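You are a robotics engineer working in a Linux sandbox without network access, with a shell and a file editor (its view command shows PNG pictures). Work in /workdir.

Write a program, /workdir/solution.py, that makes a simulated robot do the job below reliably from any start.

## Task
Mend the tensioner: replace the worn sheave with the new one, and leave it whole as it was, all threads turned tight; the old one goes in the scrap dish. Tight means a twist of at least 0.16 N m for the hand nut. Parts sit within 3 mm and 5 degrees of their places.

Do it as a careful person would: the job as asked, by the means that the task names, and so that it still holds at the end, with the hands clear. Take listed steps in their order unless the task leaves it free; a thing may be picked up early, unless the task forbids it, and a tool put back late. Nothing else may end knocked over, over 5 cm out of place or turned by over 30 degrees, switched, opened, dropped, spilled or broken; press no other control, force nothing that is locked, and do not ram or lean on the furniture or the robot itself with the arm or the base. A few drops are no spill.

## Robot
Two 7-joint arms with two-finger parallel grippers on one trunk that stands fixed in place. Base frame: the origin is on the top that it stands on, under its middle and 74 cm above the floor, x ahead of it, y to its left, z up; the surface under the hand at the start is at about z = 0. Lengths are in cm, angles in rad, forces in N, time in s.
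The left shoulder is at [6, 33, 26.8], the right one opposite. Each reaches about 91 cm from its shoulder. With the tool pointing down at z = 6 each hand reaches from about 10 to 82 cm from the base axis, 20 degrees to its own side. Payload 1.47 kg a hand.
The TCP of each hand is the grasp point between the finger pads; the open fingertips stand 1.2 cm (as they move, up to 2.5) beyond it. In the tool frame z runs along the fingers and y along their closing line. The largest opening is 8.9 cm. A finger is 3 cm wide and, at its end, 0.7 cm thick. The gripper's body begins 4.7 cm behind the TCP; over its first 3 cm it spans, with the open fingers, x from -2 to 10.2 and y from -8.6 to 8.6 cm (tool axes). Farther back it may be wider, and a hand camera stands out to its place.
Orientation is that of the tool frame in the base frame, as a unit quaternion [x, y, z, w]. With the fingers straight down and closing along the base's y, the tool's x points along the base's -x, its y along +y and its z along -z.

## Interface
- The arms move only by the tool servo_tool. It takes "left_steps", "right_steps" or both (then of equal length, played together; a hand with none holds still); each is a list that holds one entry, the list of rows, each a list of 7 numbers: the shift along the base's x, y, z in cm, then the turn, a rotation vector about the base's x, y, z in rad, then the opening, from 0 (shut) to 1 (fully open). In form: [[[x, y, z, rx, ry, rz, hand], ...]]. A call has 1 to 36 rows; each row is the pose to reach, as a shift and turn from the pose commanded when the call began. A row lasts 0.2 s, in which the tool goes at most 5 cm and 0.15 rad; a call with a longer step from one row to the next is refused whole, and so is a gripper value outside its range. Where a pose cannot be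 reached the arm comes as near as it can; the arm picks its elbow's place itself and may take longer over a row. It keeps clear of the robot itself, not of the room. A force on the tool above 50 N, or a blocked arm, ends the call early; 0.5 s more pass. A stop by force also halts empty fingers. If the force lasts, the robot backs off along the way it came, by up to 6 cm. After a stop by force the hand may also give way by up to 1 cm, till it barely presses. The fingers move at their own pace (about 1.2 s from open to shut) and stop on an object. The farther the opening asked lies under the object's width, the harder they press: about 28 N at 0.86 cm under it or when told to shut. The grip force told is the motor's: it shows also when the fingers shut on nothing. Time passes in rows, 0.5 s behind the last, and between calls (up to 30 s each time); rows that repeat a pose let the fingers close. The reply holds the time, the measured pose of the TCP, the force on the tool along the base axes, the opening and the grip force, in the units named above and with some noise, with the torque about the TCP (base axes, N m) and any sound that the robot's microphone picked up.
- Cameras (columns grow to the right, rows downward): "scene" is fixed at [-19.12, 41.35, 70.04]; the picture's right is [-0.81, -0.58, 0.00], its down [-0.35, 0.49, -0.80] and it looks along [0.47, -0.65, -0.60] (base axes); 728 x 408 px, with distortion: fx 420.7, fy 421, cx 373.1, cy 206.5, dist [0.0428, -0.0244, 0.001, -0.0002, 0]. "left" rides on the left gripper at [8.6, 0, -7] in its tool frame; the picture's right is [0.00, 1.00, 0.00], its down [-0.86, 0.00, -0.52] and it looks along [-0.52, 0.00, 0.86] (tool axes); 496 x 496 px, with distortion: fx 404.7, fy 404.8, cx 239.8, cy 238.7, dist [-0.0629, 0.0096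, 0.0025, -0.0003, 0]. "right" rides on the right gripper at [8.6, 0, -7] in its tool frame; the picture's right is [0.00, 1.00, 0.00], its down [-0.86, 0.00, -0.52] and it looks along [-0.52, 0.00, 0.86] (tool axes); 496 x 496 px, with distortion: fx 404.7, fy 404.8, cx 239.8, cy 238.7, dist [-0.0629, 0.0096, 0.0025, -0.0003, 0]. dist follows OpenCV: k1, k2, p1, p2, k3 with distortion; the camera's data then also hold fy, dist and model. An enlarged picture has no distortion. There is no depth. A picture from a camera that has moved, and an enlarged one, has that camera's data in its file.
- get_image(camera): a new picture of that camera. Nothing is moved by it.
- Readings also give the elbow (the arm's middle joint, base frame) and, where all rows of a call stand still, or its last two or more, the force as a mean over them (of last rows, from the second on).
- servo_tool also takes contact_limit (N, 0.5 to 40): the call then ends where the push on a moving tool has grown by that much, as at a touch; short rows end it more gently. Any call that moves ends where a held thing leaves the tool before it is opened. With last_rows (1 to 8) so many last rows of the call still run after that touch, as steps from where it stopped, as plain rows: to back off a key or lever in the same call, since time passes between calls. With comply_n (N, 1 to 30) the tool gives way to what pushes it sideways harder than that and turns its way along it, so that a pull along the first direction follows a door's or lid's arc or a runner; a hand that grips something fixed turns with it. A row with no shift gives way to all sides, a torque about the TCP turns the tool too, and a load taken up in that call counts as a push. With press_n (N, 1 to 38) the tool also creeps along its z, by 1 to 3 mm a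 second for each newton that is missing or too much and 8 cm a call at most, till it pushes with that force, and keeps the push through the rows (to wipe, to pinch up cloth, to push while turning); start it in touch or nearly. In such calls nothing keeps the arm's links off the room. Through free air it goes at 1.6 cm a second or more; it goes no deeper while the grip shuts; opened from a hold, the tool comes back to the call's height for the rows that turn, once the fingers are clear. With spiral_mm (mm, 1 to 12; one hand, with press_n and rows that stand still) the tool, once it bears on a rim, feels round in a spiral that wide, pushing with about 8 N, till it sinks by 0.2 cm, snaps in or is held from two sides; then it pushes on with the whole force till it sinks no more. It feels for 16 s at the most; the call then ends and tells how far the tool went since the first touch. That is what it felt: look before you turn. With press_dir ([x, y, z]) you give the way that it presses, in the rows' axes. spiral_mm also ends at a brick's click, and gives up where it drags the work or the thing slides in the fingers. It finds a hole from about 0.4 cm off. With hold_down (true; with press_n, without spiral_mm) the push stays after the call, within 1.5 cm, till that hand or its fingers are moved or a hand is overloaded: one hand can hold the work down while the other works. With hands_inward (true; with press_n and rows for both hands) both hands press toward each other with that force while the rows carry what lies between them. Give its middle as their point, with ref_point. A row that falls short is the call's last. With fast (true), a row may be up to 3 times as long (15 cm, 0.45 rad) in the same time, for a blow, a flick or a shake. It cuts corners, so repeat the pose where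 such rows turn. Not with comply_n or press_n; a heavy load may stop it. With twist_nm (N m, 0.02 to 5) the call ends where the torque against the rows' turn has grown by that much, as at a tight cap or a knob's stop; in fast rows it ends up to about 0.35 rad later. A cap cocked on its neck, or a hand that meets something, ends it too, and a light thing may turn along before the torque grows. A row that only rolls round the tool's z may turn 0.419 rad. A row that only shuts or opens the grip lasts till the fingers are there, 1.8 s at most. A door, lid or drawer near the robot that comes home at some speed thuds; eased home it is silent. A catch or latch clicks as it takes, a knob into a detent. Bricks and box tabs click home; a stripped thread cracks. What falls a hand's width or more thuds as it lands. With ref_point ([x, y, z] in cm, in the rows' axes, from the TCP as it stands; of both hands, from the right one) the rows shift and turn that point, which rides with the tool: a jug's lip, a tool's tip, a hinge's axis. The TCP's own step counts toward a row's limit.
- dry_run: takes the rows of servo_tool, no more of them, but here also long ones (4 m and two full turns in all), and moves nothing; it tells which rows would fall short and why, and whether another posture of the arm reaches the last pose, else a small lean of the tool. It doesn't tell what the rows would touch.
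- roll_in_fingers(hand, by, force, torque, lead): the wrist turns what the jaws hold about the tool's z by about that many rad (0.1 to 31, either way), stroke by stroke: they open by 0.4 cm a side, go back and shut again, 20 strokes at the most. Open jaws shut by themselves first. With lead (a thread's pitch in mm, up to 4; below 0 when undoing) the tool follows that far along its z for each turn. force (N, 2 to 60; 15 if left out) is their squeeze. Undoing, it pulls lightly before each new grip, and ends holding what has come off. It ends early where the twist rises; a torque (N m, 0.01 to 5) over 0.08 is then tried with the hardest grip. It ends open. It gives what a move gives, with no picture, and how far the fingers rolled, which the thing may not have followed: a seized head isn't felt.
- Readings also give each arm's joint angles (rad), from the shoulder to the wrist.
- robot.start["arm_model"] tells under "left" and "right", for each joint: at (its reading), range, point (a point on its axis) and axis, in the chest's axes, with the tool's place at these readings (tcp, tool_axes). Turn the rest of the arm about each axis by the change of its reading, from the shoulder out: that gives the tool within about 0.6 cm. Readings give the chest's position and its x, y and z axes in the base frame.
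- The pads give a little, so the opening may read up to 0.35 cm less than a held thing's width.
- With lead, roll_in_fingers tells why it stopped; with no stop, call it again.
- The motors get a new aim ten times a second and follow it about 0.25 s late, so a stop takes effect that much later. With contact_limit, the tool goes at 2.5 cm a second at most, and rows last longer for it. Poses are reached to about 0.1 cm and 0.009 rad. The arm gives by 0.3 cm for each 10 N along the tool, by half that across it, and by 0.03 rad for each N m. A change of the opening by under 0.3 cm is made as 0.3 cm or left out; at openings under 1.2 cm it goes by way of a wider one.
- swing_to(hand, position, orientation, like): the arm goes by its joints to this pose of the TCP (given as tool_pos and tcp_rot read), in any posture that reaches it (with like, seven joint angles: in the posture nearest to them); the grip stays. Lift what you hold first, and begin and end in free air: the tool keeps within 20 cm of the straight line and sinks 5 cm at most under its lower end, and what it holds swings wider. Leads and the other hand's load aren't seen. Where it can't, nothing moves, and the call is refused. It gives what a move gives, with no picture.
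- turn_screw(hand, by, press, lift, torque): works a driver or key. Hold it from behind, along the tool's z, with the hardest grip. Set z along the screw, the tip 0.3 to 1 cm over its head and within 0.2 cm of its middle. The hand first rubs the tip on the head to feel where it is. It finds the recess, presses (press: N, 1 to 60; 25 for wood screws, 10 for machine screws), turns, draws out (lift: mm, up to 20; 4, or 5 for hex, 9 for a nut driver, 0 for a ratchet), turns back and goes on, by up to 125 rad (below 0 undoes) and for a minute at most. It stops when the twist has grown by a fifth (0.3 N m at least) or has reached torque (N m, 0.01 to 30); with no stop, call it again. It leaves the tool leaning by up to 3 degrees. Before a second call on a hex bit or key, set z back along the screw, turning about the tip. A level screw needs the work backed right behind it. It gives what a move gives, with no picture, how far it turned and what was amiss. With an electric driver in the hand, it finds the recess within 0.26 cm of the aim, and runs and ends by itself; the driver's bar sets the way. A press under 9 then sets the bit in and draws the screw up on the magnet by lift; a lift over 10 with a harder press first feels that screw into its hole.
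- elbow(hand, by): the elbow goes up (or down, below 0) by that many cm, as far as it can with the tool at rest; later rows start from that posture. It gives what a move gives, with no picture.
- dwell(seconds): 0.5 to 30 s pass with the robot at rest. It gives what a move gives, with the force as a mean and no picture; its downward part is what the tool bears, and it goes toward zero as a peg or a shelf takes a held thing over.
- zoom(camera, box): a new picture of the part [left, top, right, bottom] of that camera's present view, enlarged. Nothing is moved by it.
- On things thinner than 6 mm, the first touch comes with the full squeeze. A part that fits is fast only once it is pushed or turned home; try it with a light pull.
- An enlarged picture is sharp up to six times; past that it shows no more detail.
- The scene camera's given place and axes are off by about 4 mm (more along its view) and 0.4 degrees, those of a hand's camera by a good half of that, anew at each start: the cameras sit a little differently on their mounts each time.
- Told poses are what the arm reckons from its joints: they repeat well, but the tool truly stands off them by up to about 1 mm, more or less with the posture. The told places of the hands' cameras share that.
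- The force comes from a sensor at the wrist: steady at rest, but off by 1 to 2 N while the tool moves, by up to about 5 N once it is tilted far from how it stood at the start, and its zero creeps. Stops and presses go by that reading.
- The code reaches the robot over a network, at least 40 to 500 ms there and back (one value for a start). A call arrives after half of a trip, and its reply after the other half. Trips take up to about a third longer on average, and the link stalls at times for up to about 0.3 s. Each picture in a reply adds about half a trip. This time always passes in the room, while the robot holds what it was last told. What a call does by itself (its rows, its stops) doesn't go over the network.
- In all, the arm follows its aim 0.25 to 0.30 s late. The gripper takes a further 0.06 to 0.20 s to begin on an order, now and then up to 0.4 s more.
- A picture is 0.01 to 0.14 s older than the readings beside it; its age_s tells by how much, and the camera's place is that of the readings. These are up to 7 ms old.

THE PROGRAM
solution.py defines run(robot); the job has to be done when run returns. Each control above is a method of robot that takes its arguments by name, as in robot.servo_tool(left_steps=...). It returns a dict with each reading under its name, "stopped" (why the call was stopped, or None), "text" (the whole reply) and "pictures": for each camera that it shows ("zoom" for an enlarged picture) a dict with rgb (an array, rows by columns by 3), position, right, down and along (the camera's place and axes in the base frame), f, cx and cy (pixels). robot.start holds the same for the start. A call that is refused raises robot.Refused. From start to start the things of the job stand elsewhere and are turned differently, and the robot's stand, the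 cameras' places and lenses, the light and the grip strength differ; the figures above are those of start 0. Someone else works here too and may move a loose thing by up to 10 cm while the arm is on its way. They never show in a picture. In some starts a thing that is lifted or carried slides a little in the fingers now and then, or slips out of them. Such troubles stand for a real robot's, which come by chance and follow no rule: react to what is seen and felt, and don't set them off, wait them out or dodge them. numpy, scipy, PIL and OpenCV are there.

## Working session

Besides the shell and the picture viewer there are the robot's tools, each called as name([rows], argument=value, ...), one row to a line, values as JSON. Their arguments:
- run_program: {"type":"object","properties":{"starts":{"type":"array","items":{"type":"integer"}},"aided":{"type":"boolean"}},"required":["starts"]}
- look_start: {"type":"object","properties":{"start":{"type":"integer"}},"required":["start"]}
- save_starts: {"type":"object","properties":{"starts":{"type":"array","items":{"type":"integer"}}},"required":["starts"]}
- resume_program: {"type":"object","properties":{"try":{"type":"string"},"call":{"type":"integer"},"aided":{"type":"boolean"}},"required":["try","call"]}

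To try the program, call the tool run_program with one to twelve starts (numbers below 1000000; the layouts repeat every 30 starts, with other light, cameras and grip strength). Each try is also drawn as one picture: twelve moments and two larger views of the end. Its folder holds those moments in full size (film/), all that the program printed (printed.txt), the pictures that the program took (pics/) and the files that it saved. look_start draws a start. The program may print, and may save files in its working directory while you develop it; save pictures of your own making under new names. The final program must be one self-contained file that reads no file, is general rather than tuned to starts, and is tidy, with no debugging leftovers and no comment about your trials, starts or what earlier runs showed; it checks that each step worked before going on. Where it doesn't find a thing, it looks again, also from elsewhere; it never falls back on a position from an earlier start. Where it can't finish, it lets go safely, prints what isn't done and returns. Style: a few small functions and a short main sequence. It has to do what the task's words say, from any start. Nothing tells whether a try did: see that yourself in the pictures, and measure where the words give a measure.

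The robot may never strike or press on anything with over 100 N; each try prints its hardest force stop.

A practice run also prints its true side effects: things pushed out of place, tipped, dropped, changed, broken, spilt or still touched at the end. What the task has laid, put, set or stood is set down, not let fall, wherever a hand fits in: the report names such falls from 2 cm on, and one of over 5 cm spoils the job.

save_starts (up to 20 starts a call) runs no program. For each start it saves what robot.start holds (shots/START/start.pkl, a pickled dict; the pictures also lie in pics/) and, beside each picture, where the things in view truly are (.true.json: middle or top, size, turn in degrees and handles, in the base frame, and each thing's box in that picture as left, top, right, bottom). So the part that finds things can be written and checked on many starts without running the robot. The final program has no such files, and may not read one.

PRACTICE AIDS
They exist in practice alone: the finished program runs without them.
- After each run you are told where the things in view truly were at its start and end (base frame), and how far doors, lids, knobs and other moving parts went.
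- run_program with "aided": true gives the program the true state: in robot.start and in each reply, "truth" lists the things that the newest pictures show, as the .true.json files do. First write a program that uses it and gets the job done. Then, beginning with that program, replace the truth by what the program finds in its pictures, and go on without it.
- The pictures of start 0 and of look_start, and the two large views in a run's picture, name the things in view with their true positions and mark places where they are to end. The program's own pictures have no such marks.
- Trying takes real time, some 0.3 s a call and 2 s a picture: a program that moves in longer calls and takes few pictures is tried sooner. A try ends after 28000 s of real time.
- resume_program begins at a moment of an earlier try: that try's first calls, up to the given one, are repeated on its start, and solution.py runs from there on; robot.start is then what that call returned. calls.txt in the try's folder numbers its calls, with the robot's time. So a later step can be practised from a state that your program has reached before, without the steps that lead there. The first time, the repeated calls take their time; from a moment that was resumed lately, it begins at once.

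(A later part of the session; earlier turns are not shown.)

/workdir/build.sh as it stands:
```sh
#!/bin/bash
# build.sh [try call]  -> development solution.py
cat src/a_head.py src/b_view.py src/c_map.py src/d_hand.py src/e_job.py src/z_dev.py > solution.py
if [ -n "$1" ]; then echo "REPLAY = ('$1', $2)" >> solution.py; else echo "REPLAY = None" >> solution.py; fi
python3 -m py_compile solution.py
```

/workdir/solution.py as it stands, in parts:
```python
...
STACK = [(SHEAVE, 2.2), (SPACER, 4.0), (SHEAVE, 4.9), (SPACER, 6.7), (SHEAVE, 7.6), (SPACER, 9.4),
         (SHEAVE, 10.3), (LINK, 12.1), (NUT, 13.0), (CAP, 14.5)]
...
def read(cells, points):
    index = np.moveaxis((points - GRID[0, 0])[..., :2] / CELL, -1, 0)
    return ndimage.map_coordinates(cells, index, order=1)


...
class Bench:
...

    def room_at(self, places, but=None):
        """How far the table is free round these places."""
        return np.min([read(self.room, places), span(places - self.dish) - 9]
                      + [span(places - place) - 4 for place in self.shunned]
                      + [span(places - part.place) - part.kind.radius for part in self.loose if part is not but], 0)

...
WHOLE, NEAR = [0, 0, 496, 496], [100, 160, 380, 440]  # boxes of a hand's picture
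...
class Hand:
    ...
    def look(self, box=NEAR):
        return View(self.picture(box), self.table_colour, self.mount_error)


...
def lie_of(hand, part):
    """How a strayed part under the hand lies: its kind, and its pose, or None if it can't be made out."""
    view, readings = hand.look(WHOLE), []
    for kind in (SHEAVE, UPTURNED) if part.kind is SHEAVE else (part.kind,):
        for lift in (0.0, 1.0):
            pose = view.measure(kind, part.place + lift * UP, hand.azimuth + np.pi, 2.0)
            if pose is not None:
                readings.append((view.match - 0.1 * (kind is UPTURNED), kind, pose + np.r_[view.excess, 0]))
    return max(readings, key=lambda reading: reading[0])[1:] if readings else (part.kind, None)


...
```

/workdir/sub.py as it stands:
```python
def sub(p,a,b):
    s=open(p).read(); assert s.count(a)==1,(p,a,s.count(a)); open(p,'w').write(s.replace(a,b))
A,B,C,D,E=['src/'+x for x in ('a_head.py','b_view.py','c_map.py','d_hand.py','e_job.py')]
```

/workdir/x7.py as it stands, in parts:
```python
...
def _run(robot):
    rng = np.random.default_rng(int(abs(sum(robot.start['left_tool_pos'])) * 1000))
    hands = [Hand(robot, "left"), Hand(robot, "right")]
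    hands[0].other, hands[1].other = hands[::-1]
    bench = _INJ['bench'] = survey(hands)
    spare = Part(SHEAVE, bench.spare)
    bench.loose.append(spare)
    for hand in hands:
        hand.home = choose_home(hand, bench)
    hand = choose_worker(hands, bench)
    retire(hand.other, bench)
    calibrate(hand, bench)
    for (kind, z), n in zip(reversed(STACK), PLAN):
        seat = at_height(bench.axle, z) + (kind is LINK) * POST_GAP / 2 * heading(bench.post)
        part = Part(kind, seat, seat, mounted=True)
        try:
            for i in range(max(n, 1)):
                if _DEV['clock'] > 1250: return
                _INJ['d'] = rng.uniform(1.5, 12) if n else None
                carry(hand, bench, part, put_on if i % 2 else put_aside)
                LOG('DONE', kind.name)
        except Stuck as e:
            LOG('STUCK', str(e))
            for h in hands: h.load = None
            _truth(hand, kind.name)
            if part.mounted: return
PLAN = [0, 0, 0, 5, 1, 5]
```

```bash
cd /workdir; sed -n '/^\[226/,$p' $(ls -d runs/*/ | tail -1)log.txt | grep -v measure | cut -c1-220 | head -50
```

```text
[226 444s 7r] find sheave 0.0 [34.  -2.5  0. ] 0.5
[226 444s 7r] suits left [34.  -2.5  0. ] 0.62 0.98
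[226 444s 7r] approach [-1.27 -2.   -0.45 -3.23  0.6   0.    0.54  0.8   0.62 -0.01  0.8   0.9 ]
[226 444s 7r] travel left [34.  -2.5  9.5] 0.8 0.62 [42 38 33 30 30 29 29 29] [ 1.01 -0.2  -0.08  1.6  -0.01  1.73  0.02]
[232 466s 71r] rim grip [31.91 -0.88  0.  ] 0.21 0.45 -0.61
[232 466s 71r] travel left [31.91 -0.88  3.  ] 0.21 0.45 [29 29 29 29 29 29 29] [ 0.67  0.13  0.35  2.48 -1.37  0.54  2.14]
[237 489s 145r] rim [31.88 -0.96 -1.  ] [-0.2 -0.1  0.4]
[238 491s 151r] rim shut 8.43 [-0.1  0.   1.1]
[238 491s 151r] spot sheave [42. 21.  0.] 1.4 1.4 1.4
[238 491s 151r] travel left [42.   21.    2.34] 1.4 0.45 [29 29 29 29 29 29 29 29  2  2  4  5  5  5  2  2] [ 0.66  0.27  0.12  2.45 -2.    0.06  2.04]
[244 509s 239r] laid [-0.04 -0.    0.01] [-0.6 -0.7  1. ] 8.4 stopped in row 24 (left hand): the force on the tool changed by as muc
[246 512s 250r] RETRY the sheave lay hub down [41.89 21.02  2.01]
[247 514s 255r] travel left [42.  21.  42.5] 0.0 0.0 [22 23 24 26 26 27 29 29 29 33 36 39 42] [ 0.42  0.06  0.09  2.54 -0.76  0.69  2.22]
[288 579s 477r] find sheave 0.0 [43.5 24.   0. ] 0.62
[288 579s 477r] suits left [43.5 24.   0. ] 2.61 -0.54
[288 579s 477r] approach [ 2.27  0.6  -0.45  1.67  0.6   0.    2.29  1.2   0.62  1.08  1.    0.9 ]
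[288 579s 477r] travel left [43.5 24.   9.5] 1.2 0.62 [43 40 37 34 31 29 29 28 25 24 22 18] [ 0.19 -0.25  0.1   1.66  0.03  1.74 -0.03]
[295 596s 538r] rim grip [46.15 23.51  0.  ] 0.19 -0.45 3.21
[295 596s 538r] travel left [46.15 23.51  3.  ] 0.19 -0.45 [22 26 26 29 29 29 29 29 29 29 26 22] [ 0.15  0.04  0.34  2.57 -1.03  0.76  2.31]
[301 620s 609r] rim [46.18 23.52 -0.91] [-0.4 -0.2  0.6]
[302 621s 614r] rim shut 8.49 [-0.6 -0.2  2.1]
[302 621s 614r] spot sheave [34.5 36.   0. ] 1.4 -0.43 -0.43
   TRUTH new sheave [24.3, 25.9, 0.9] tilt 0 yaw 75.0 dist 41.0
   TRUTH line sheave [43.4, 23.6, 3.9] tilt 180 yaw 137.0 dist 41.5
[305 623s 621r] travel left [34.5 36.   8.6] 1.4 1.45 [9 9 9 9 9 9 9 9 9 9 9 9 9 9 9 9 9] [0.19 0.42 0.01 2.   0.07 1.16 0.11]
[311 642s 655r] laid [ 0.06 -0.    0.11] [-0.9 -0.9  1.3] 8.49 stopped in row 24 (left hand): the force on the tool changed by as muc
[311 642s 655r] joints [ 0.95  0.54 -0.21  2.4  -0.84  1.5   2.92] [34.56 36.    5.41]
   TRUTH new sheave [24.3, 25.9, 0.9] tilt 0 yaw 75.0 dist 41.0
   TRUTH line sheave [34.6, 35.5, 4.5] tilt 72 yaw 156.0 dist 50.9
   TRUTH new sheave [24.3, 25.9, 0.9] tilt 0 yaw 75.0 dist 41.0
   TRUTH line sheave [34.1, 31.5, 0.9] tilt 0 yaw 124.0 dist 46.9
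Traceback (most recent call last):
  File "solution.py", line 1253, in run
    try: _run(t)
         ~~~~^^^
  File "solution.py", line 1308, in _run
    carry(hand, bench, part, put_on if i % 2 else put_aside)
    ~~~~~^^^^^^^^^^^^^^^^^^^^^^^^^^^^^^^^^^^^^^^^^^^^^^^^^^^
  File "solution.py", line 1147, in carry
    (take_off if part.mounted else rescue if part.strayed else take_up)(hand, bench, part)
    ~~~~~~~~~~~~~~~~~~~~~~~~~~~~~~~~~~~~~~~~~~~~~~~~~~~~~~~~~~~~~~~~~~~^^^^^^^^^^^^^^^^^^^
  File "solution.py", line 899, in rescue
    turn_over(hand, bench, part)
    ~~~~~~~~~^^^^^^^^^^^^^^^^^^^
  File "solution.py", line 873, in turn_over
    park(hand, bench, held, UPTURNED.tilt if tilt < 0 else tilt)
    ~~~~^^^^^^^^^^^^^^^^^^^^^^^^^^^^^^^^^^^^^^^^^^^^^^^^^^^^^^^^
  File "solution.py", line 934, in park
    leave(hand, bench, part, 0.0)
    ~~~~~^^^^^^^^^^^^^^^^^^^^^^^^
```

```bash
cd /workdir && PYTHONPATH=. python3 - <<'EOF'
from sub import *
sub(C,"def room_at(self, places, but=None):","def room_at(self, places):")
sub(C," for part in self.loose if part is not but], 0)"," for part in self.loose], 0)")
sub(E,"view, readings = hand.look(WHOLE), []","view, readings = hand.look(WHOLE if part.kind.radius > 4 else NEAR), []")
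s=open('x7.py').read()
s=s.replace("    for (kind, z), n in zip(reversed(STACK), PLAN):","    PLAN = [0, 7] if hand.side == 'left' and bench.axle[0] < 45 else [0, 0, 0, 5, 1, 5]\n    for (kind, z), n in zip(reversed(STACK), PLAN):").replace("\nPLAN = [0, 0, 0, 5, 1, 5]","")
open('x10.py','w').write(s)
EOF
./build.sh; OMP_NUM_THREADS=1 N=3 python3 sim.py 0; cat x10.py >> solution.py; python3 -m py_compile solution.py
```

```text
TOTAL {'retry': 0, 'short': 0, 'swings': 336, 'elbows': 135, 'flips': np.int64(0), 'high': 3481, 'rows': 76221, 'bad': 0} fail 0 right [2, 3, 6, 7, 8, 10, 11, 12, 14, 17, 18, 21, 23, 24, 27, 28, 29]
```

run_program(starts=[1,13,16,20,3,5,8,10,19,23], aided=true)

```text
start 1: the program ran to its end; ended at 912 s after 529 calls; force stops 0; side effects: none; picture: runs/036_start1/film.png
truly, at the start (base frame, cm): line sheave middle [28.0, -15.0, 3.1], turned -90.0 degrees; new sheave middle [24.3, 25.9, 0.9], turned 75.0 degrees; line sheave middle [28.0, -15.0, 8.5], turned -90.0 degrees; line sheave middle [28.0, -15.0, 11.2], turned -90.0 degrees; guard link middle [30.8, -15.0, 12.4], turned -90.0 degrees; hand nut middle [28.0, -15.0, 13.7], turned -90.0 degrees; thread cap middle [28.0, -15.0, 15.3], turned -90.0 degrees; worn sheave middle [28.0, -15.0, 5.8], turned -90.0 degrees; scrap dish inside top [29.0, -50.0, 0.4], turned -90.0 degrees; scrap dish middle [29.0, -50.0, 1.5], turned -90.0 degrees; leaflet middle [55.2, -18.4, 13.3], turned -70.0 degrees
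truly, at the end (base frame, cm): line sheave middle [28.0, -15.0, 3.1], turned -90.0 degrees; new sheave middle [24.3, 25.9, 0.9], turned 75.0 degrees; line sheave middle [28.0, -15.0, 8.5], turned -90.0 degrees; line sheave middle [28.0, -15.0, 11.2], turned -90.0 degrees; guard link middle [30.8, -15.0, 12.3], turned -90.0 degrees; hand nut middle [0.3, -24.7, 0.7], turned -23.0 degrees; thread cap middle [54.1, 21.0, 0.8], turned -39.0 degrees; worn sheave middle [28.0, -15.0, 5.8], turned -90.0 degrees; scrap dish inside top [29.0, -50.0, 0.4], turned -90.0 degrees
Trying again: the nut slipped out of the fingers.
Trying again: the left arm was stopped on its way.
Trying again: the left arm was stopped on its way.
Trying again: the left arm was stopped on its way.
Trying again: the left arm was stopped on its way.
Trying again: the left arm was stopped on its way.
Trying again: the left arm was stopped on its way.
Trying again: the left arm was stopped on its way.
Trying again: the left arm was stopped on its way.
Trying again: the left arm was stopped on its way.

start 13: the program ran to its end; ended at 886 s after 406 calls; force stops 0; side effects: sheave nut is still touched; picture: runs/036_start13/film.png
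truly, at the start (base frame, cm): line sheave middle [28.0, -10.0, 3.1], turned -90.0 degrees; new sheave middle [36.0, 19.6, 0.9], turned 6.0 degrees; line sheave middle [28.0, -10.0, 8.5], turned -90.0 degrees; line sheave middle [28.0, -10.0, 11.2], turned -90.0 degrees; guard link middle [30.8, -10.0, 12.4], turned -90.0 degrees; hand nut middle [28.0, -10.0, 13.7], turned -90.0 degrees; thread cap middle [28.0, -10.0, 15.3], turned -90.0 degrees; worn sheave middle [28.0, -10.0, 5.8], turned -90.0 degrees; scrap dish inside top [29.0, -45.0, 0.4], turned -90.0 degrees; leaflet middle [56.1, -13.4, 13.3], turned -109.0 degrees
truly, at the end (base frame, cm): line sheave middle [28.0, -10.0, 3.1], turned -89.0 degrees; new sheave middle [36.0, 19.6, 0.9], turned 6.0 degrees; line sheave middle [28.0, -10.0, 8.5], turned -89.0 degrees; line sheave middle [28.0, -10.0, 11.2], turned -93.0 degrees; guard link middle [30.8, -10.0, 12.3], turned -88.0 degrees; hand nut middle [27.9, -10.0, 14.1], turned -144.0 degrees; thread cap middle [34.4, 6.0, 0.8], turned -70.0 degrees; worn sheave middle [28.0, -10.0, 5.8], turned -89.0 degrees; scrap dish inside top [29.0, -45.0, 0.4], turned -90.0 degrees; leaflet middle [56.1, -13.4, 13.3], turned -109.0 degrees; scrap dish middle [29.0, -45.0, 1.5], turned -90.0 degrees
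Trying again: the nut slipped out of the fingers.
Trying again: the nut slipped out of the fingers.
Trying again: the nut isn't on the axle.
Trying again: the nut isn't down and tight.

start 16: the program ran to its end; ended at 1103 s after 715 calls; force stops 0; side effects: sheave nut on the floor; picture: runs/036_start16/film.png
truly, at the start (base frame, cm): line sheave middle [28.0, -10.0, 3.1], turned -90.0 degrees; new sheave middle [32.0, 26.7, 0.9], turned -153.0 degrees; line sheave middle [28.0, -10.0, 8.5], turned -90.0 degrees; line sheave middle [28.0, -10.0, 11.2], turned -90.0 degrees; guard link middle [30.8, -10.0, 12.4], turned -90.0 degrees; hand nut middle [28.0, -10.0, 13.7], turned -90.0 degrees; thread cap middle [28.0, -10.0, 15.3], turned -90.0 degrees; worn sheave middle [28.0, -10.0, 5.8], turned -90.0 degrees; scrap dish inside top [29.0, -45.0, 0.4], turned -90.0 degrees; leaflet middle [52.5, -22.4, 13.3], turned -85.0 degrees; scrap dish middle [29.0, -45.0, 1.5], turned -90.0 degrees
truly, at the end (base frame, cm): line sheave middle [28.0, -10.0, 3.1], turned -90.0 degrees; new sheave middle [37.7, 32.4, 0.9], turned -152.0 degrees; line sheave middle [28.0, -10.0, 8.5], turned -90.0 degrees; line sheave middle [28.0, -10.0, 11.2], turned -90.0 degrees; guard link middle [30.8, -10.0, 12.4], turned -90.0 degrees; hand nut middle [17.0, -288.8, -73.3], turned -75.0 degrees; thread cap middle [52.5, 15.0, 0.8], turned -49.0 degrees; worn sheave middle [28.0, -10.0, 5.8], turned -90.0 degrees; scrap dish inside top [29.0, -45.0, 0.4], turned -90.0 degrees
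Trying again: the nut slipped out of the fingers.
Trying again: the fingers missed the nut.
Trying again: the fingers missed the nut.
Trying again: the fingers missed the nut.

start 20: the program ran to its end; ended at 1496 s after 814 calls; force stops 0; side effects: none; picture: runs/036_start20/film.png
truly, at the start (base frame, cm): line sheave middle [23.0, -5.0, 3.1], turned -90.0 degrees; new sheave middle [25.5, 7.6, 0.9], turned 92.0 degrees; line sheave middle [23.0, -5.0, 8.5], turned -90.0 degrees; line sheave middle [23.0, -5.0, 11.2], turned -90.0 degrees; guard link middle [25.8, -5.0, 12.4], turned -90.0 degrees; hand nut middle [23.0, -5.0, 13.7], turned -90.0 degrees; thread cap middle [23.0, -5.0, 15.3], turned -90.0 degrees; worn sheave middle [23.0, -5.0, 5.8], turned -90.0 degrees; scrap dish inside top [24.0, -40.0, 0.4], turned -90.0 degrees; leaflet middle [52.7, -17.7, 13.3], turned -86.0 degrees; scrap dish middle [24.0, -40.0, 1.5], turned -90.0 degrees
truly, at the end (base frame, cm): line sheave middle [23.0, -5.0, 3.1], turned -90.0 degrees; new sheave middle [25.5, 7.6, 0.9], turned 92.0 degrees; line sheave middle [23.0, -5.0, 8.5], turned -93.0 degrees; brass spacer middle [34.5, -19.4, 0.5], turned -163.0 degrees; line sheave middle [45.8, -58.0, 0.9], turned -36.0 degrees; guard link middle [42.8, 18.3, 0.4], turned -163.0 degrees; hand nut middle [32.5, 18.2, 0.7], turned 96.0 degrees; thread cap middle [21.0, 15.0, 0.8], turned -77.0 degrees; worn sheave middle [23.0, -5.0, 5.8], turned -90.0 degrees; scrap dish inside top [24.0, -40.0, 0.4], turned -90.0 degrees; leaflet middle [52.7, -17.7, 13.3], turned -86.0 degrees; scrap dish middle [24.0, -40.0, 1.5], turned -90.0 degrees
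Trying again: the sheave slipped out of the fingers.
Trying again: the sheave slipped out of the fingers.
Trying again: the sheave slipped out of the fingers.
Trying again: the sheave slipped out of the fingers.
Trying again: the sheave slipped out of the fingers.
Trying again: the spacer slipped out of the fingers.
Trying again: the fingers missed the spacer.

start 3: the program ran to its end; ended at 1313 s after 757 calls; force stops 0; side effects: none; picture: runs/036_start3/film.png
truly, at the start (base frame, cm): line sheave middle [37.5, -19.1, 3.1], turned -45.0 degrees; new sheave middle [10.1, 6.2, 0.9], turned 148.0 degrees; line sheave middle [37.5, -19.1, 8.5], turned -45.0 degrees; line sheave middle [37.5, -19.1, 11.2], turned -45.0 degrees; guard link middle [39.5, -17.1, 12.4], turned -45.0 degrees; hand nut middle [37.5, -19.1, 13.7], turned -45.0 degrees; thread cap middle [37.5, -19.1, 15.3], turned -45.0 degrees; worn sheave middle [37.5, -19.1, 5.8], turned -45.0 degrees; scrap dish inside top [62.9, -43.1, 0.4], turned -45.0 degrees; leaflet middle [50.2, 0.0, 13.3], turned -39.0 degrees; scrap dish middle [62.9, -43.1, 1.5], turned -45.0 degrees
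truly, at the end (base frame, cm): line sheave middle [37.5, -19.1, 3.1], turned -45.0 degrees; new sheave middle [10.1, 6.2, 0.9], turned 148.0 degrees; line sheave middle [37.4, -19.1, 8.5], turned -46.0 degrees; brass spacer middle [37.5, -19.1, 9.9], turned -46.0 degrees; line sheave middle [37.5, -19.1, 11.2], turned -70.0 degrees; guard link middle [48.1, -60.0, 0.4], turned -46.0 degrees; hand nut middle [49.5, -33.0, 0.7], turned 115.0 degrees; thread cap middle [51.0, -52.6, 0.8], turned -92.0 degrees; worn sheave middle [37.5, -19.1, 5.8], turned -45.0 degrees; scrap dish inside top [62.9, -43.1, 0.4], turned -45.0 degrees; leaflet middle [50.2, 0.0, 13.3], turned -39.0 degrees; scrap dish middle [62.9, -43.1, 1.5], turned -45.0 degrees
Trying again: the sheave slipped out of the fingers.
Trying again: the sheave lay hub down.
Trying again: the sheave slipped out of the fingers.
Trying again: the sheave isn't on the axle.
Trying again: the sheave lay hub down.
Trying again: the sheave slipped out of the fingers.
Trying again: the sheave slipped out of the fingers.
Trying again: the sheave isn't on the axle.
Trying again: the sheave lay hub down.

start 5: the program ran to its end; ended at 1600 s after 904 calls; force stops 0; side effects: sheave was dropped, not set down; picture: runs/036_start5/film.png
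truly, at the start (base frame, cm): line sheave middle [55.0, 2.0, 3.1], turned -180.0 degrees; new sheave middle [62.3, 14.5, 0.9], turned -16.0 degrees; line sheave middle [55.0, 2.0, 8.5], turned -180.0 degrees; line sheave middle [55.0, 2.0, 11.2], turned -180.0 degrees; guard link middle [55.0, -0.8, 12.4], turned -180.0 degrees; hand nut middle [55.0, 2.0, 13.7], turned -180.0 degrees; thread cap middle [55.0, 2.0, 15.3], turned -180.0 degrees; worn sheave middle [55.0, 2.0, 5.8], turned -180.0 degrees; scrap dish inside top [20.0, 1.0, 0.4], turned -180.0 degrees; leaflet middle [61.2, -21.1, 13.3], turned -168.0 degrees; scrap dish middle [20.0, 1.0, 1.5], turned -180.0 degrees
truly, at the end (base frame, cm): line sheave middle [55.0, 2.0, 3.1], turned 174.0 degrees; new sheave middle [62.3, 14.5, 0.9], turned -16.0 degrees; line sheave middle [55.0, 2.0, 8.5], turned 174.0 degrees; brass spacer middle [55.0, 2.0, 9.9], turned 172.0 degrees; line sheave middle [55.0, 2.0, 11.2], turned 115.0 degrees; guard link middle [60.0, 25.5, 0.4], turned -129.0 degrees; hand nut middle [49.4, 22.6, 0.7], turned 13.0 degrees; thread cap middle [54.0, 19.5, 0.8], turned -164.0 degrees; worn sheave middle [55.0, 2.1, 5.8], turned 172.0 degrees; scrap dish inside top [20.0, 1.0, 0.4], turned -180.0 degrees; leaflet middle [61.2, -21.1, 13.3], turned -168.0 degrees; scrap dish middle [20.0, 1.0, 1.5], turned -180.0 degrees
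Trying again: the link slipped out of the fingers.
Trying again: the link isn't on the axle.
Trying again: the sheave slipped out of the fingers.
Trying again: the sheave lay hub down.
Trying again: the sheave slipped out of the fingers.
Trying again: the sheave isn't on the axle.
Trying again: the fingers missed the sheave.
Trying again: the sheave lay hub down.
Trying again: the sheave slipped out of the fingers.
Trying again: the sheave slipped out of the fingers.
Trying again: the sheave isn't on the axle.
Trying again: the sheave lay hub down.
Trying again: the sheave lay hub down.

start 8: the program ran to its end; ended at 1736 s after 1161 calls; force stops 0; side effects: none; picture: runs/036_start8/film.png
truly, at the start (base frame, cm): line sheave middle [23.0, -15.0, 3.1], turned -90.0 degrees; line sheave middle [23.0, -15.0, 8.5], turned -90.0 degrees; line sheave middle [23.0, -15.0, 11.2], turned -90.0 degrees; guard link middle [25.8, -15.0, 12.4], turned -90.0 degrees; hand nut middle [23.0, -15.0, 13.7], turned -90.0 degrees; thread cap middle [23.0, -15.0, 15.3], turned -90.0 degrees; worn sheave middle [23.0, -15.0, 5.8], turned -90.0 degrees; scrap dish inside top [24.0, -50.0, 0.4], turned -90.0 degrees; leaflet middle [46.9, -27.9, 13.3], turned -80.0 degrees; scrap dish middle [24.0, -50.0, 1.5], turned -90.0 degrees
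truly, at the end (base frame, cm): line sheave middle [23.0, -15.0, 3.1], turned -90.0 degrees; new sheave middle [17.3, 1.2, 0.9], turned 99.0 degrees; line sheave middle [23.0, -15.0, 8.5], turned -97.0 degrees; brass spacer middle [23.0, -15.0, 9.9], turned -97.0 degrees; line sheave middle [25.0, -9.0, 4.2], turned -136.0 degrees; guard link middle [40.4, 16.6, 0.4], turned -137.0 degrees; hand nut middle [32.9, 9.1, 0.7], turned 102.0 degrees; thread cap middle [27.0, 12.0, 0.8], turned -72.0 degrees; worn sheave middle [23.0, -15.0, 5.8], turned -89.0 degrees; scrap dish inside top [24.0, -50.0, 0.4], turned -90.0 degrees; leaflet middle [46.9, -27.9, 13.3], turned -80.0 degrees
Trying again: the sheave slipped out of the fingers.
Trying again: the fingers missed the sheave.
Trying again: the fingers missed the sheave.
Trying again: the sheave slipped out of the fingers.
Trying again: the fingers missed the sheave.
Trying again: the fingers missed the sheave.
Trying again: the sheave slipped out of the fingers.
Trying again: the sheave isn't on the axle.
Trying again: the fingers missed the sheave.
Trying again: the fingers missed the sheave.
Trying again: the sheave slipped out of the fingers.
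Trying again: the fingers missed the sheave.
Trying again: the fingers missed the sheave.
Trying again: the sheave lay hub down.
Trying again: the fingers missed the sheave.
Trying again: the sheave lay hub down.
Trying again: the fingers missed the sheave.
Trying again: the sheave slipped out of the fingers.
Trying again: the sheave slipped out of the fingers.
Trying again: the sheave slipped out of the fingers.

start 10: the program ran to its end; ended at 1544 s after 995 calls; force stops 2, the hardest at 50 N; side effects: none; picture: runs/036_start10/film.png
truly, at the start (base frame, cm): line sheave middle [28.0, -20.0, 3.1], turned -90.0 degrees; line sheave middle [28.0, -20.0, 8.5], turned -90.0 degrees; line sheave middle [28.0, -20.0, 11.2], turned -90.0 degrees; guard link middle [30.8, -20.0, 12.4], turned -90.0 degrees; hand nut middle [28.0, -20.0, 13.7], turned -90.0 degrees; thread cap middle [28.0, -20.0, 15.3], turned -90.0 degrees; worn sheave middle [28.0, -20.0, 5.8], turned -90.0 degrees; scrap dish inside top [29.0, -55.0, 0.4], turned -90.0 degrees; leaflet middle [53.8, -15.6, 13.3], turned -96.0 degrees; scrap dish middle [29.0, -55.0, 1.5], turned -90.0 degrees
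truly, at the end (base frame, cm): line sheave middle [28.0, -20.0, 3.1], turned -90.0 degrees; line sheave middle [28.0, -20.0, 8.5], turned -93.0 degrees; brass spacer middle [28.0, -20.0, 9.9], turned -93.0 degrees; line sheave middle [40.2, -15.8, 1.1], turned -173.0 degrees; guard link middle [51.0, -54.0, 0.4], turned 147.0 degrees; hand nut middle [29.9, 1.4, 0.7], turned 112.0 degrees; thread cap middle [30.0, 7.5, 0.8], turned -61.0 degrees; worn sheave middle [28.0, -20.0, 5.8], turned -93.0 degrees; scrap dish inside top [29.0, -55.0, 0.4], turned -90.0 degrees; leaflet middle [54.0, -15.6, 13.3], turned -96.0 degrees; scrap dish middle [29.0, -55.0, 1.5], turned -90.0 degrees
Trying again: the sheave slipped out of the fingers.
Trying again: the fingers missed the sheave.
Trying again: the fingers missed the sheave.
Trying again: the fingers missed the sheave.
Trying again: the fingers missed the sheave.
Trying again: the fingers missed the sheave.
Trying again: the sheave slipped out of the fingers.
Trying again: the right hand fell short.
Trying again: the right hand fell short.
Trying again: the right hand fell short.
Trying again: the right hand fell short.
Trying again: the right hand fell short.
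Trying again: the right hand fell short.
Trying again: the right hand fell short.
Trying again: the right hand fell short.
Trying again: the right hand fell short.

start 19: the program ran to its end; ended at 1909 s after 1233 calls; force stops 0; side effects: none; picture: runs/036_start19/film.png
truly, at the start (base frame, cm): line sheave middle [55.0, 2.0, 3.1], turned -180.0 degrees; new sheave middle [70.6, 12.7, 0.9], turned -60.0 degrees; line sheave middle [55.0, 2.0, 8.5], turned -180.0 degrees; line sheave middle [55.0, 2.0, 11.2], turned -180.0 degrees; guard link middle [55.0, -0.8, 12.4], turned -180.0 degrees; hand nut middle [55.0, 2.0, 13.7], turned -180.0 degrees; thread cap middle [55.0, 2.0, 15.3], turned -180.0 degrees; worn sheave middle [55.0, 2.0, 5.8], turned -180.0 degrees; scrap dish inside top [20.0, 1.0, 0.4], turned -180.0 degrees; scrap dish middle [20.0, 1.0, 1.5], turned -180.0 degrees
truly, at the end (base frame, cm): line sheave middle [55.0, 2.0, 3.1], turned 180.0 degrees; new sheave middle [70.6, 12.7, 0.9], turned -60.0 degrees; line sheave middle [55.0, 2.0, 8.5], turned 175.0 degrees; brass spacer middle [36.0, 10.5, 1.1], turned 120.0 degrees; line sheave middle [47.2, 3.6, 3.7], turned -94.0 degrees; guard link middle [67.6, 24.0, 0.4], turned -135.0 degrees; hand nut middle [58.6, 22.5, 0.7], turned 23.0 degrees; thread cap middle [59.9, 16.5, 0.8], turned -164.0 degrees; worn sheave middle [55.0, 2.0, 5.8], turned -180.0 degrees; scrap dish inside top [20.0, 1.0, 0.4], turned -180.0 degrees; scrap dish middle [20.0, 1.0, 1.5], turned -180.0 degrees; leaflet middle [68.4, -20.5, 13.3], turned -171.0 degrees
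Trying again: the sheave slipped out of the fingers.
Trying again: the sheave lay hub down.
Trying again: the sheave slipped out of the fingers.
Trying again: the sheave isn't on the axle.
Trying again: the fingers missed the sheave.
Trying again: the fingers missed the sheave.
Trying again: the fingers missed the sheave.
Trying again: the fingers missed the sheave.
Trying again: the fingers missed the sheave.
Trying again: the fingers missed the sheave.
Trying again: the fingers missed the sheave.
Trying again: the fingers missed the sheave.
Trying again: the spacer slipped out of the fingers.
Trying again: the fingers missed the spacer.
Trying again: the fingers missed the spacer.
Trying again: the fingers missed the spacer.
Trying again: the spacer isn't where it was.
Trying again: the spacer slipped out of the fingers.
Trying again: the fingers missed the spacer.
Trying again: the fingers missed the spacer.
Trying again: the fingers missed the spacer.
Trying again: the spacer isn't where it was.

start 23: the program ran to its end; ended at 1606 s after 1007 calls; force stops 1, the hardest at 68 N; side effects: sheave was dropped, not set down; picture: runs/036_start23/film.png
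truly, at the start (base frame, cm): line sheave middle [23.0, -10.0, 3.1], turned -90.0 degrees; new sheave middle [28.7, 7.9, 0.9], turned 13.0 degrees; line sheave middle [23.0, -10.0, 8.5], turned -90.0 degrees; line sheave middle [23.0, -10.0, 11.2], turned -90.0 degrees; guard link middle [25.8, -10.0, 12.4], turned -90.0 degrees; hand nut middle [23.0, -10.0, 13.7], turned -90.0 degrees; thread cap middle [23.0, -10.0, 15.3], turned -90.0 degrees; worn sheave middle [23.0, -10.0, 5.8], turned -90.0 degrees; scrap dish inside top [24.0, -45.0, 0.4], turned -90.0 degrees; leaflet middle [52.9, -10.9, 13.3], turned -89.0 degrees; scrap dish middle [24.0, -45.0, 1.5], turned -90.0 degrees
truly, at the end (base frame, cm): line sheave middle [23.0, -10.0, 3.1], turned -90.0 degrees; new sheave middle [28.7, 7.9, 0.9], turned 13.0 degrees; line sheave middle [23.0, -10.0, 8.5], turned -93.0 degrees; brass spacer middle [49.5, -66.0, 0.5], turned -74.0 degrees; line sheave middle [9.1, -55.6, 0.9], turned -77.0 degrees; guard link middle [52.4, -49.5, 0.4], turned 133.0 degrees; worn sheave middle [23.0, -10.0, 5.8], turned -89.0 degrees; scrap dish inside top [24.0, -45.0, 0.4], turned -90.0 degrees; scrap dish middle [24.0, -45.0, 1.5], turned -90.0 degrees
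Trying again: the sheave slipped out of the fingers.
Trying again: the sheave slipped out of the fingers.
Trying again: the sheave isn't on the axle.
Trying again: the sheave slipped out of the fingers.
Trying again: the sheave slipped out of the fingers.
Trying again: the sheave isn't on the axle.
Trying again: the sheave slipped out of the fingers.
Trying again: the right arm was stopped on its way.
Trying again: the spacer slipped out of the fingers.
Trying again: the fingers missed the spacer.
Trying again: the fingers missed the spacer.
Trying again: the fingers missed the spacer.
Trying again: the fingers missed the spacer.
```

```bash
cd /workdir; for d in runs/036_start*; do echo "=== $d"; grep -E "INJECT|TRUTH|STUCK|DONE|RETRY|Error|rim shut" $d/log.txt | grep -v "TRUTH new" | cut -c1-130 | head -34; done
```

```text
=== runs/036_start1
[99 167s 347r] DONE cap
[149 300s 655r] INJECT nut at 6.08 outward z 15.37 top 13.0
   TRUTH hand nut [0.3, -24.7, 0.7] tilt 180 yaw -23.0 dist 29.3
[153 307s 668r] RETRY the nut slipped out of the fingers [27.23 -8.33 15.67]
[198 379s 906r] RETRY the left arm was stopped on its way [ 16.1  -17.73  20.36]
[239 446s 1103r] RETRY the left arm was stopped on its way [ 11.27 -13.74  25.17]
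[280 511s 1236r] RETRY the left arm was stopped on its way [ 13.72 -13.37  29.21]
[321 577s 1363r] RETRY the left arm was stopped on its way [ 15.89 -14.22  30.77]
[362 644s 1497r] RETRY the left arm was stopped on its way [ 13.95 -15.35  24.99]
[403 710s 1591r] RETRY the left arm was stopped on its way [ 13.92 -15.39  24.96]
[444 776s 1696r] RETRY the left arm was stopped on its way [ 14.03 -15.07  24.82]
[486 844s 1847r] RETRY the left arm was stopped on its way [ 14.07 -15.2   24.94]
[527 910s 1997r] RETRY the left arm was stopped on its way [ 14.04 -15.26  24.87]
[527 910s 1997r] STUCK the nut can't be brought to its place
   TRUTH hand nut [0.3, -24.7, 0.7] tilt 180 yaw -23.0 dist 29.3
=== runs/036_start10
[109 143s 312r] DONE cap
[171 278s 654r] DONE nut
[189 313s 783r] DONE link
[200 338s 894r] INJECT sheave at 8.32 outward z 9.29 top 10.3
   TRUTH line sheave [30.7, -12.4, 3.7] tilt 43 yaw -93.0 dist 8.0
[204 344s 915r] RETRY the sheave slipped out of the fingers [31.85 -9.36 10.45]
[260 418s 1174r] RETRY the fingers missed the sheave [ 30.48 -12.98  10.02]
[314 492s 1342r] RETRY the fingers missed the sheave [ 30.99 -13.06   9.95]
[365 565s 1503r] RETRY the fingers missed the sheave [ 30.47 -13.     7.68]
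[413 633s 1610r] RETRY the fingers missed the sheave [ 31.02 -11.94   6.25]
[461 703s 1750r] RETRY the fingers missed the sheave [ 31.45 -11.48   5.29]
[532 824s 2061r] DONE sheave
[539 840s 2095r] INJECT sheave at 9.5 inward z 19.3 top 10.3
   TRUTH line sheave [40.2, -15.8, 1.1] tilt 179 yaw -173.0 dist 12.8
[543 845s 2105r] RETRY the sheave slipped out of the fingers [ 34.51 -23.55  20.36]
[600 936s 2287r] RETRY the right hand fell short [ 37.38 -15.86   6.97]
[650 1014s 2450r] RETRY the right hand fell short [ 37.35 -15.78   6.89]
[696 1082s 2580r] RETRY the right hand fell short [ 37.37 -15.78   6.98]
[746 1160s 2702r] RETRY the right hand fell short [ 37.49 -15.9    6.96]
[796 1238s 2825r] RETRY the right hand fell short [ 37.39 -15.84   6.93]
[845 1313s 2952r] RETRY the right hand fell short [ 37.4  -15.87   6.89]
[894 1390s 3083r] RETRY the right hand fell short [ 37.39 -15.83   6.91]
[944 1467s 3200r] RETRY the right hand fell short [ 37.42 -15.76   6.9 ]
[993 1543s 3325r] RETRY the right hand fell short [ 37.46 -15.77   6.92]
[993 1543s 3325r] STUCK the sheave can't be brought to its place
   TRUTH line sheave [40.2, -15.8, 1.1] tilt 179 yaw -173.0 dist 12.8
=== runs/036_start13
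[102 124s 272r] DONE cap
[151 228s 538r] INJECT nut at 10.35 outward z 6.18 top 13.0
   TRUTH hand nut [17.7, 3.1, 0.7] tilt 180 yaw -60.0 dist 16.7
[155 233s 547r] RETRY the nut slipped out of the fingers [38.62 -0.    6.56]
[227 343s 880r] DONE nut
[234 358s 945r] INJECT nut at 2.4 inward z 16.79 top 13.0
   TRUTH hand nut [36.4, 1.2, 0.7] tilt 180 yaw -148.0 dist 14.0
[238 363s 963r] RETRY the nut slipped out of the fingers [ 27.99 -10.02  17.16]
[250 376s 1005r] RETRY the nut isn't on the axle [ 28.02 -10.    15.81]
[342 706s 2738r] RETRY the nut isn't down and tight [27.97 -9.93 16.5 ]
[404 886s 3922r] STUCK the nut doesn't come off
   TRUTH hand nut [27.9, -10.0, 14.1] tilt 180 yaw -144.0 dist 0.1
=== runs/036_start16
[102 149s 322r] DONE cap
[152 264s 605r] INJECT nut at 10.7 outward z 30.29 top 13.0
   TRUTH hand nut [19.3, -264.0, -72.3] tilt 90 yaw 85.0 dist 254.2
   TRUTH hand nut [18.1, -278.5, -72.3] tilt 90 yaw -95.0 dist 268.7
[156 270s 621r] RETRY the nut slipped out of the fingers [40.99 -1.64 30.65]
[250 412s 1022r] RETRY the fingers missed the nut [  6.97 -73.52   2.95]
[383 613s 1466r] RETRY the fingers missed the nut [53.   54.94  3.01]
[522 828s 1816r] RETRY the fingers missed the nut [31.95 26.48  2.97]
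[713 1101s 2408r] STUCK can't find the nut
   TRUTH hand nut [17.0, -288.8, -73.3] tilt 180 yaw -75.0 dist 279.0
=== runs/036_start19
[101 136s 293r] DONE cap
[160 266s 616r] DONE nut
[174 295s 683r] DONE link
[182 315s 775r] INJECT sheave at 5.41 outward z 16.82 top 10.3
[186 320s 802r] RETRY the sheave slipped out of the fingers [54.45  7.55 17.85]
[243 419s 1107r] rim shut 8.47 [0.  0.1 1. ]
[256 447s 1190r] RETRY the sheave lay hub down [37.47 -1.5   8.57]
[313 536s 1370r] DONE sheave
[318 545s 1398r] INJECT sheave at 6.57 inward z 16.82 top 10.3
   TRUTH line sheave [47.9, 3.7, 4.3] tilt 61 yaw -96.0 dist 7.3
[322 551s 1413r] RETRY the sheave slipped out of the fingers [54.93  2.04 17.87]
[333 566s 1450r] RETRY the sheave isn't on the axle [54.96  2.07 13.82]
[386 641s 1568r] RETRY the fingers missed the sheave [47.98  1.99 11.03]
[435 712s 1698r] RETRY the fingers missed the sheave [49.55  3.99 10.03]
[485 783s 1914r] RETRY the fingers missed the sheave [48.96  3.43 10.5 ]
[536 856s 2123r] RETRY the fingers missed the sheave [49.1   4.01 11.27]
[588 927s 2320r] RETRY the fingers missed the sheave [49.05  3.56 11.27]
[639 998s 2519r] RETRY the fingers missed the sheave [48.95  4.01 10.52]
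[689 1069s 2655r] RETRY the fingers missed the sheave [48.98  3.57  8.18]
[738 1139s 2799r] RETRY the fingers missed the sheave [48.    3.55 10.19]
[738 1139s 2799r] STUCK the sheave can't be brought to its place
   TRUTH line sheave [47.2, 3.7, 3.7] tilt 43 yaw -93.0 dist 8.0
[747 1155s 2833r] INJECT spacer at 7.65 outward z 10.75 top 9.4
   TRUTH brass spacer [55.5, 20.9, 1.1] tilt 90 yaw 81.0 dist 18.9
[751 1161s 2843r] RETRY the spacer slipped out of the fingers [49.75  8.09 10.88]
[802 1239s 2976r] RETRY the fingers missed the spacer [55.97 21.02  3.11]
[850 1312s 3097r] RETRY the fingers missed the spacer [54.96 20.48  3.06]
[898 1385s 3209r] RETRY the fingers missed the spacer [55.54 20.54  4.28]
[963 1491s 3398r] RETRY the spacer isn't where it was [36.01 -4.52  3.36]
[1014 1569s 3545r] RETRY the spacer slipped out of the fingers [35.99 -4.44  2.13]
[1067 1653s 3705r] RETRY the fingers missed the spacer [ 30.47 -11.93   3.04]
[1120 1735s 3864r] RETRY the fingers missed the spacer [ 30.47 -11.53   3.1 ]
[1171 1811s 4000r] RETRY the fingers missed the spacer [ 30.48 -11.4    3.04]
[1231 1908s 4192r] RETRY the spacer isn't where it was [35.99 10.53  3.36]
=== runs/036_start20
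[109 168s 360r] DONE cap
[170 312s 777r] DONE nut
[186 346s 924r] DONE link
[193 365s 1016r] INJECT sheave at 6.84 outward z 16.72 top 10.3
   TRUTH line sheave [44.1, 16.3, 1.7] tilt 0 yaw 163.0 dist 30.1
[197 371s 1033r] RETRY the sheave slipped out of the fingers [29.95  1.35 17.82]
[272 512s 1360r] DONE sheave
[280 532s 1415r] INJECT sheave at 11.28 inward z 16.82 top 10.3
   TRUTH line sheave [32.1, -12.3, 1.9] tilt 14 yaw 99.0 dist 11.6
[284 539s 1431r] RETRY the sheave slipped out of the fingers [28.95 -9.08 17.99]
[374 705s 1732r] DONE sheave
[380 718s 1772r] INJECT sheave at 7.25 outward z 12.31 top 10.3
   TRUTH line sheave [26.7, -21.0, 0.9] tilt 0 yaw 110.0 dist 16.4
[384 725s 1785r] RETRY the sheave slipped out of the fingers [ 31.78 -11.67  13.35]
[448 830s 2042r] DONE sheave
[453 840s 2064r] INJECT sheave at 11.72 inward z 12.35 top 10.3
   TRUTH line sheave [27.0, -16.1, 0.9] tilt 0 yaw 125.0 dist 11.7
[457 846s 2077r] RETRY the sheave slipped out of the fingers [ 26.57 -14.03  13.41]
[548 1018s 2474r] DONE sheave
[554 1032s 2518r] INJECT sheave at 7.17 outward z 18.26 top 10.3
   TRUTH line sheave [29.5, 21.6, 1.7] tilt 10 yaw -84.0 dist 27.5
[558 1038s 2532r] RETRY the sheave slipped out of the fingers [33.59  2.39 19.35]
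[648 1201s 2825r] DONE sheave
[659 1230s 2880r] INJECT spacer at 7.52 outward z 10.76 top 9.4
   TRUTH brass spacer [20.3, -16.4, 0.5] tilt 180 yaw 14.0 dist 11.6
[663 1237s 2891r] RETRY the spacer slipped out of the fingers [ 26.55 -14.    10.94]
[725 1334s 3066r] RETRY the fingers missed the spacer [ 20.14 -16.52   4.59]
[814 1496s 3338r] DONE spacer
=== runs/036_start23
[108 140s 310r] DONE cap
[168 270s 650r] DONE nut
[188 309s 765r] DONE link
[199 336s 881r] INJECT sheave at 7.7 outward z 9.2 top 10.3
   TRUTH line sheave [32.9, -34.6, 2.5] tilt 21 yaw 126.0 dist 26.6
[203 341s 899r] RETRY the sheave slipped out of the fingers [ 32.22 -16.62  10.23]
[281 464s 1260r] DONE sheave
[291 486s 1312r] INJECT sheave at 7.14 inward z 16.81 top 10.3
   TRUTH line sheave [30.2, -15.3, 2.0] tilt 1 yaw 99.0 dist 9.0
[295 491s 1323r] RETRY the sheave slipped out of the fingers [ 25.13 -11.61  17.91]
[306 505s 1355r] RETRY the sheave isn't on the axle [22.96 -9.99 13.91]
[395 653s 1638r] DONE sheave
[401 666s 1667r] INJECT sheave at 11.67 outward z 7.8 top 10.3
   TRUTH line sheave [32.5, -16.9, 1.9] tilt 13 yaw -78.0 dist 11.8
[405 671s 1676r] RETRY the sheave slipped out of the fingers [ 31.37 -18.67   8.85]
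[492 824s 2064r] DONE sheave
[498 835s 2092r] INJECT sheave at 3.34 inward z 16.83 top 10.3
   TRUTH line sheave [31.9, -26.3, 0.9] tilt 0 yaw 89.0 dist 18.7
[502 840s 2103r] RETRY the sheave slipped out of the fingers [ 22.99 -10.    17.9 ]
[513 855s 2129r] RETRY the sheave isn't on the axle [ 22.91 -10.01  13.82]
[580 954s 2356r] DONE sheave
[587 967s 2398r] INJECT sheave at 11.09 outward z 6.31 top 10.3
   TRUTH line sheave [29.2, -18.7, 1.8] tilt 12 yaw 97.0 dist 10.8
[591 972s 2410r] RETRY the sheave slipped out of the fingers [ 31.45 -21.19   7.44]
[655 1074s 2626r] RETRY the right arm was stopped on its way [ 63.88 -12.86  31.68]
[678 1124s 2728r] DONE sheave
[691 1156s 2786r] INJECT spacer at 6.57 outward z 10.7 top 9.4
   TRUTH brass spacer [32.1, -12.3, 1.0] tilt 43 yaw -99.0 dist 9.4
[695 1162s 2794r] RETRY the spacer slipped out of the fingers [ 33.37 -15.7   10.91]
[754 1243s 2924r] RETRY the fingers missed the spacer [ 32.   -11.93   4.05]
[809 1316s 3058r] RETRY the fingers missed the spacer [ 32.44 -12.79   5.76]
[862 1387s 3169r] RETRY the fingers missed the spacer [ 32.4  -12.28   5.75]
[914 1458s 3303r] RETRY the fingers missed the spacer [ 32.07 -12.23   6.3 ]
[1007 1606s 3612r] DONE spacer
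=== runs/036_start3
[99 135s 306r] DONE cap
[162 274s 668r] DONE nut
[179 307s 772r] DONE link
[187 327s 867r] INJECT sheave at 5.67 outward z 12.22 top 10.3
   TRUTH line sheave [44.1, -32.1, 1.0] tilt 175 yaw 87.0 dist 14.6
[191 333s 891r] RETRY the sheave slipped out of the fingers [ 41.9  -28.46  13.35]
[251 435s 1188r] rim shut 8.36 [ 0.2 -0.8  1.6]
[259 456s 1237r] RETRY the sheave lay hub down [ 19.45 -19.48   8.55]
[338 593s 1529r] DONE sheave
[343 602s 1544r] INJECT sheave at 3.3 inward z 16.77 top 10.3
[347 608s 1554r] RETRY the sheave slipped out of the fingers [ 37.52 -19.2   17.89]
[358 623s 1577r] RETRY the sheave isn't on the axle [ 37.54 -19.21  13.87]
[425 742s 1767r] rim shut 8.44 [-0.1  0.2  1.6]
[436 773s 1856r] RETRY the sheave lay hub down [ 19.5  -19.5    8.48]
[518 916s 2214r] DONE sheave
[524 929s 2252r] INJECT sheave at 9.86 outward z 6.23 top 10.3
   TRUTH line sheave [46.5, -21.9, 1.8] tilt 12 yaw -54.0 dist 9.4
[528 935s 2267r] RETRY the sheave slipped out of the fingers [ 51.52 -25.04   7.3 ]
[596 1048s 2518r] DONE sheave
[602 1062s 2552r] INJECT sheave at 10.03 inward z 16.72 top 10.3
   TRUTH line sheave [46.2, -25.6, 1.4] tilt 7 yaw -74.0 dist 10.8
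[606 1067s 2565r] RETRY the sheave slipped out of the fingers [ 37.55 -19.29  17.75]
[617 1082s 2592r] RETRY the sheave isn't on the axle [ 37.46 -19.14  13.86]
[685 1193s 2771r] rim shut 7.2 [-0.8 -1.7  8.5]
[687 1196s 2776r] RETRY the sheave lay hub down [ 48.25 -27.94   2.04]
[757 1313s 3007r] DONE sheave
=== runs/036_start5
[102 150s 325r] DONE cap
[162 289s 705r] DONE nut
[170 305s 771r] RETRY the link slipped out of the fingers [55.22 -0.73 16.41]
[181 321s 831r] RETRY the link isn't on the axle [55.16 -0.67 14.77]
[247 432s 1202r] DONE link
[255 452s 1253r] INJECT sheave at 7.36 outward z 9.3 top 10.3
   TRUTH line sheave [49.5, 14.7, 0.9] tilt 180 yaw -146.0 dist 13.8
[259 458s 1267r] RETRY the sheave slipped out of the fingers [49.04 12.2  10.38]
[318 565s 1484r] rim shut 8.44 [-0.6  0.5  1.1]
[324 580s 1515r] RETRY the sheave lay hub down [40.5  28.51  8.51]
[393 703s 1712r] DONE sheave
[399 715s 1739r] INJECT sheave at 1.62 inward z 16.81 top 10.3
   TRUTH line sheave [45.2, -0.4, 1.5] tilt 8 yaw 102.0 dist 10.2
[403 721s 1751r] RETRY the sheave slipped out of the fingers [55.07  1.98 17.91]
[414 737s 1783r] RETRY the sheave isn't on the axle [55.18  2.02 13.84]
[466 816s 1985r] RETRY the fingers missed the sheave [45.23 -0.38  4.68]
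[520 917s 2189r] rim shut 7.56 [-4.1 -0.3  9.6]
[522 921s 2199r] RETRY the sheave lay hub down [42.4  -1.1   2.09]
[596 1049s 2496r] DONE sheave
[603 1062s 2540r] INJECT sheave at 7.85 outward z 9.17 top 10.3
   TRUTH line sheave [46.0, 1.9, 1.6] tilt 8 yaw 21.0 dist 9.1
[607 1068s 2553r] RETRY the sheave slipped out of the fingers [41.28  2.67 10.2 ]
[680 1192s 2785r] DONE sheave
[686 1207s 2809r] INJECT sheave at 5.46 inward z 16.78 top 10.3
   TRUTH line sheave [68.8, -0.2, 0.9] tilt 180 yaw 178.0 dist 13.9
[690 1213s 2820r] RETRY the sheave slipped out of the fingers [55.12  2.05 17.87]
[701 1229s 2846r] RETRY the sheave isn't on the axle [55.15  2.07 13.83]
[754 1319s 2995r] rim shut 8.47 [-0.3  0.1  2.3]
[760 1332s 3022r] RETRY the sheave lay hub down [76.54 19.52  2.12]
[813 1428s 3169r] rim shut 8.44 [-0.4 -1.   2.4]
[825 1460s 3232r] RETRY the sheave lay hub down [40.55 28.52  8.66]
[904 1600s 3499r] DONE sheave
=== runs/036_start8
[109 142s 312r] DONE cap
[170 275s 661r] DONE nut
[186 307s 800r] DONE link
[194 325s 882r] INJECT sheave at 10.56 outward z 3.2 top 10.3
   TRUTH line sheave [27.6, -6.2, 1.7] tilt 11 yaw -83.0 dist 9.9
[198 330s 905r] RETRY the sheave slipped out of the fingers [28.84 -2.52  4.35]
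[254 408s 1122r] RETRY the fingers missed the sheave [27.52 -5.9   4.56]
[307 481s 1282r] RETRY the fingers missed the sheave [27.67 -5.95  5.77]
[355 551s 1437r] RETRY the sheave slipped out of the fingers [27.5  -5.95  2.72]
[407 622s 1539r] RETRY the fingers missed the sheave [27.22 -5.33  4.53]
[461 697s 1676r] RETRY the fingers missed the sheave [27.41 -5.41  5.36]
[549 837s 2026r] DONE sheave
[554 847s 2048r] INJECT sheave at 8.85 inward z 16.88 top 10.3
   TRUTH line sheave [28.8, -6.1, 1.8] tilt 11 yaw -28.0 dist 10.6
[558 852s 2061r] RETRY the sheave slipped out of the fingers [ 23.06 -14.99  17.93]
[569 867s 2089r] RETRY the sheave isn't on the axle [ 23.06 -15.03  13.78]
[629 946s 2254r] RETRY the fingers missed the sheave [28.66 -5.95  4.58]
[683 1022s 2421r] RETRY the fingers missed the sheave [28.85 -5.89  5.55]
[763 1156s 2690r] DONE sheave
[769 1169s 2721r] INJECT sheave at 4.55 outward z 12.26 top 10.3
   TRUTH line sheave [18.7, -8.1, 2.0] tilt 154 yaw -104.0 dist 8.1
[773 1174s 2730r] RETRY the sheave slipped out of the fingers [29.63 -6.87 13.3 ]
[829 1249s 2857r] RETRY the fingers missed the sheave [18.01 -8.02  6.59]
[885 1325s 3002r] RETRY the fingers missed the sheave [19.34 -6.31  5.14]
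[944 1416s 3142r] rim shut 7.84 [-1.8 -1.2  7.8]
[946 1419s 3148r] RETRY the sheave lay hub down [18.96 -3.26  2.48]
[995 1487s 3267r] RETRY the fingers missed the sheave [20.93 -5.5   4.91]
[1041 1562s 3411r] rim shut 7.52 [ 0.2 -0.7  0.1]
[1043 1565s 3416r] RETRY the sheave lay hub down [20.29 -2.96  3.12]
[1097 1638s 3545r] RETRY the fingers missed the sheave [21.83 -6.24  5.27]
[1156 1731s 3728r] rim shut 8.48 [-1.1 -1.6  2.4]
[1157 1733s 3737r] RETRY the sheave slipped out of the fingers [22.12 -5.29 18.58]
[1158 1735s 3739r] RETRY the sheave slipped out of the fingers [22.15 -5.29 19.57]
[1159 1736s 3741r] RETRY the sheave slipped out of the fingers [22.14 -5.29 20.57]
```

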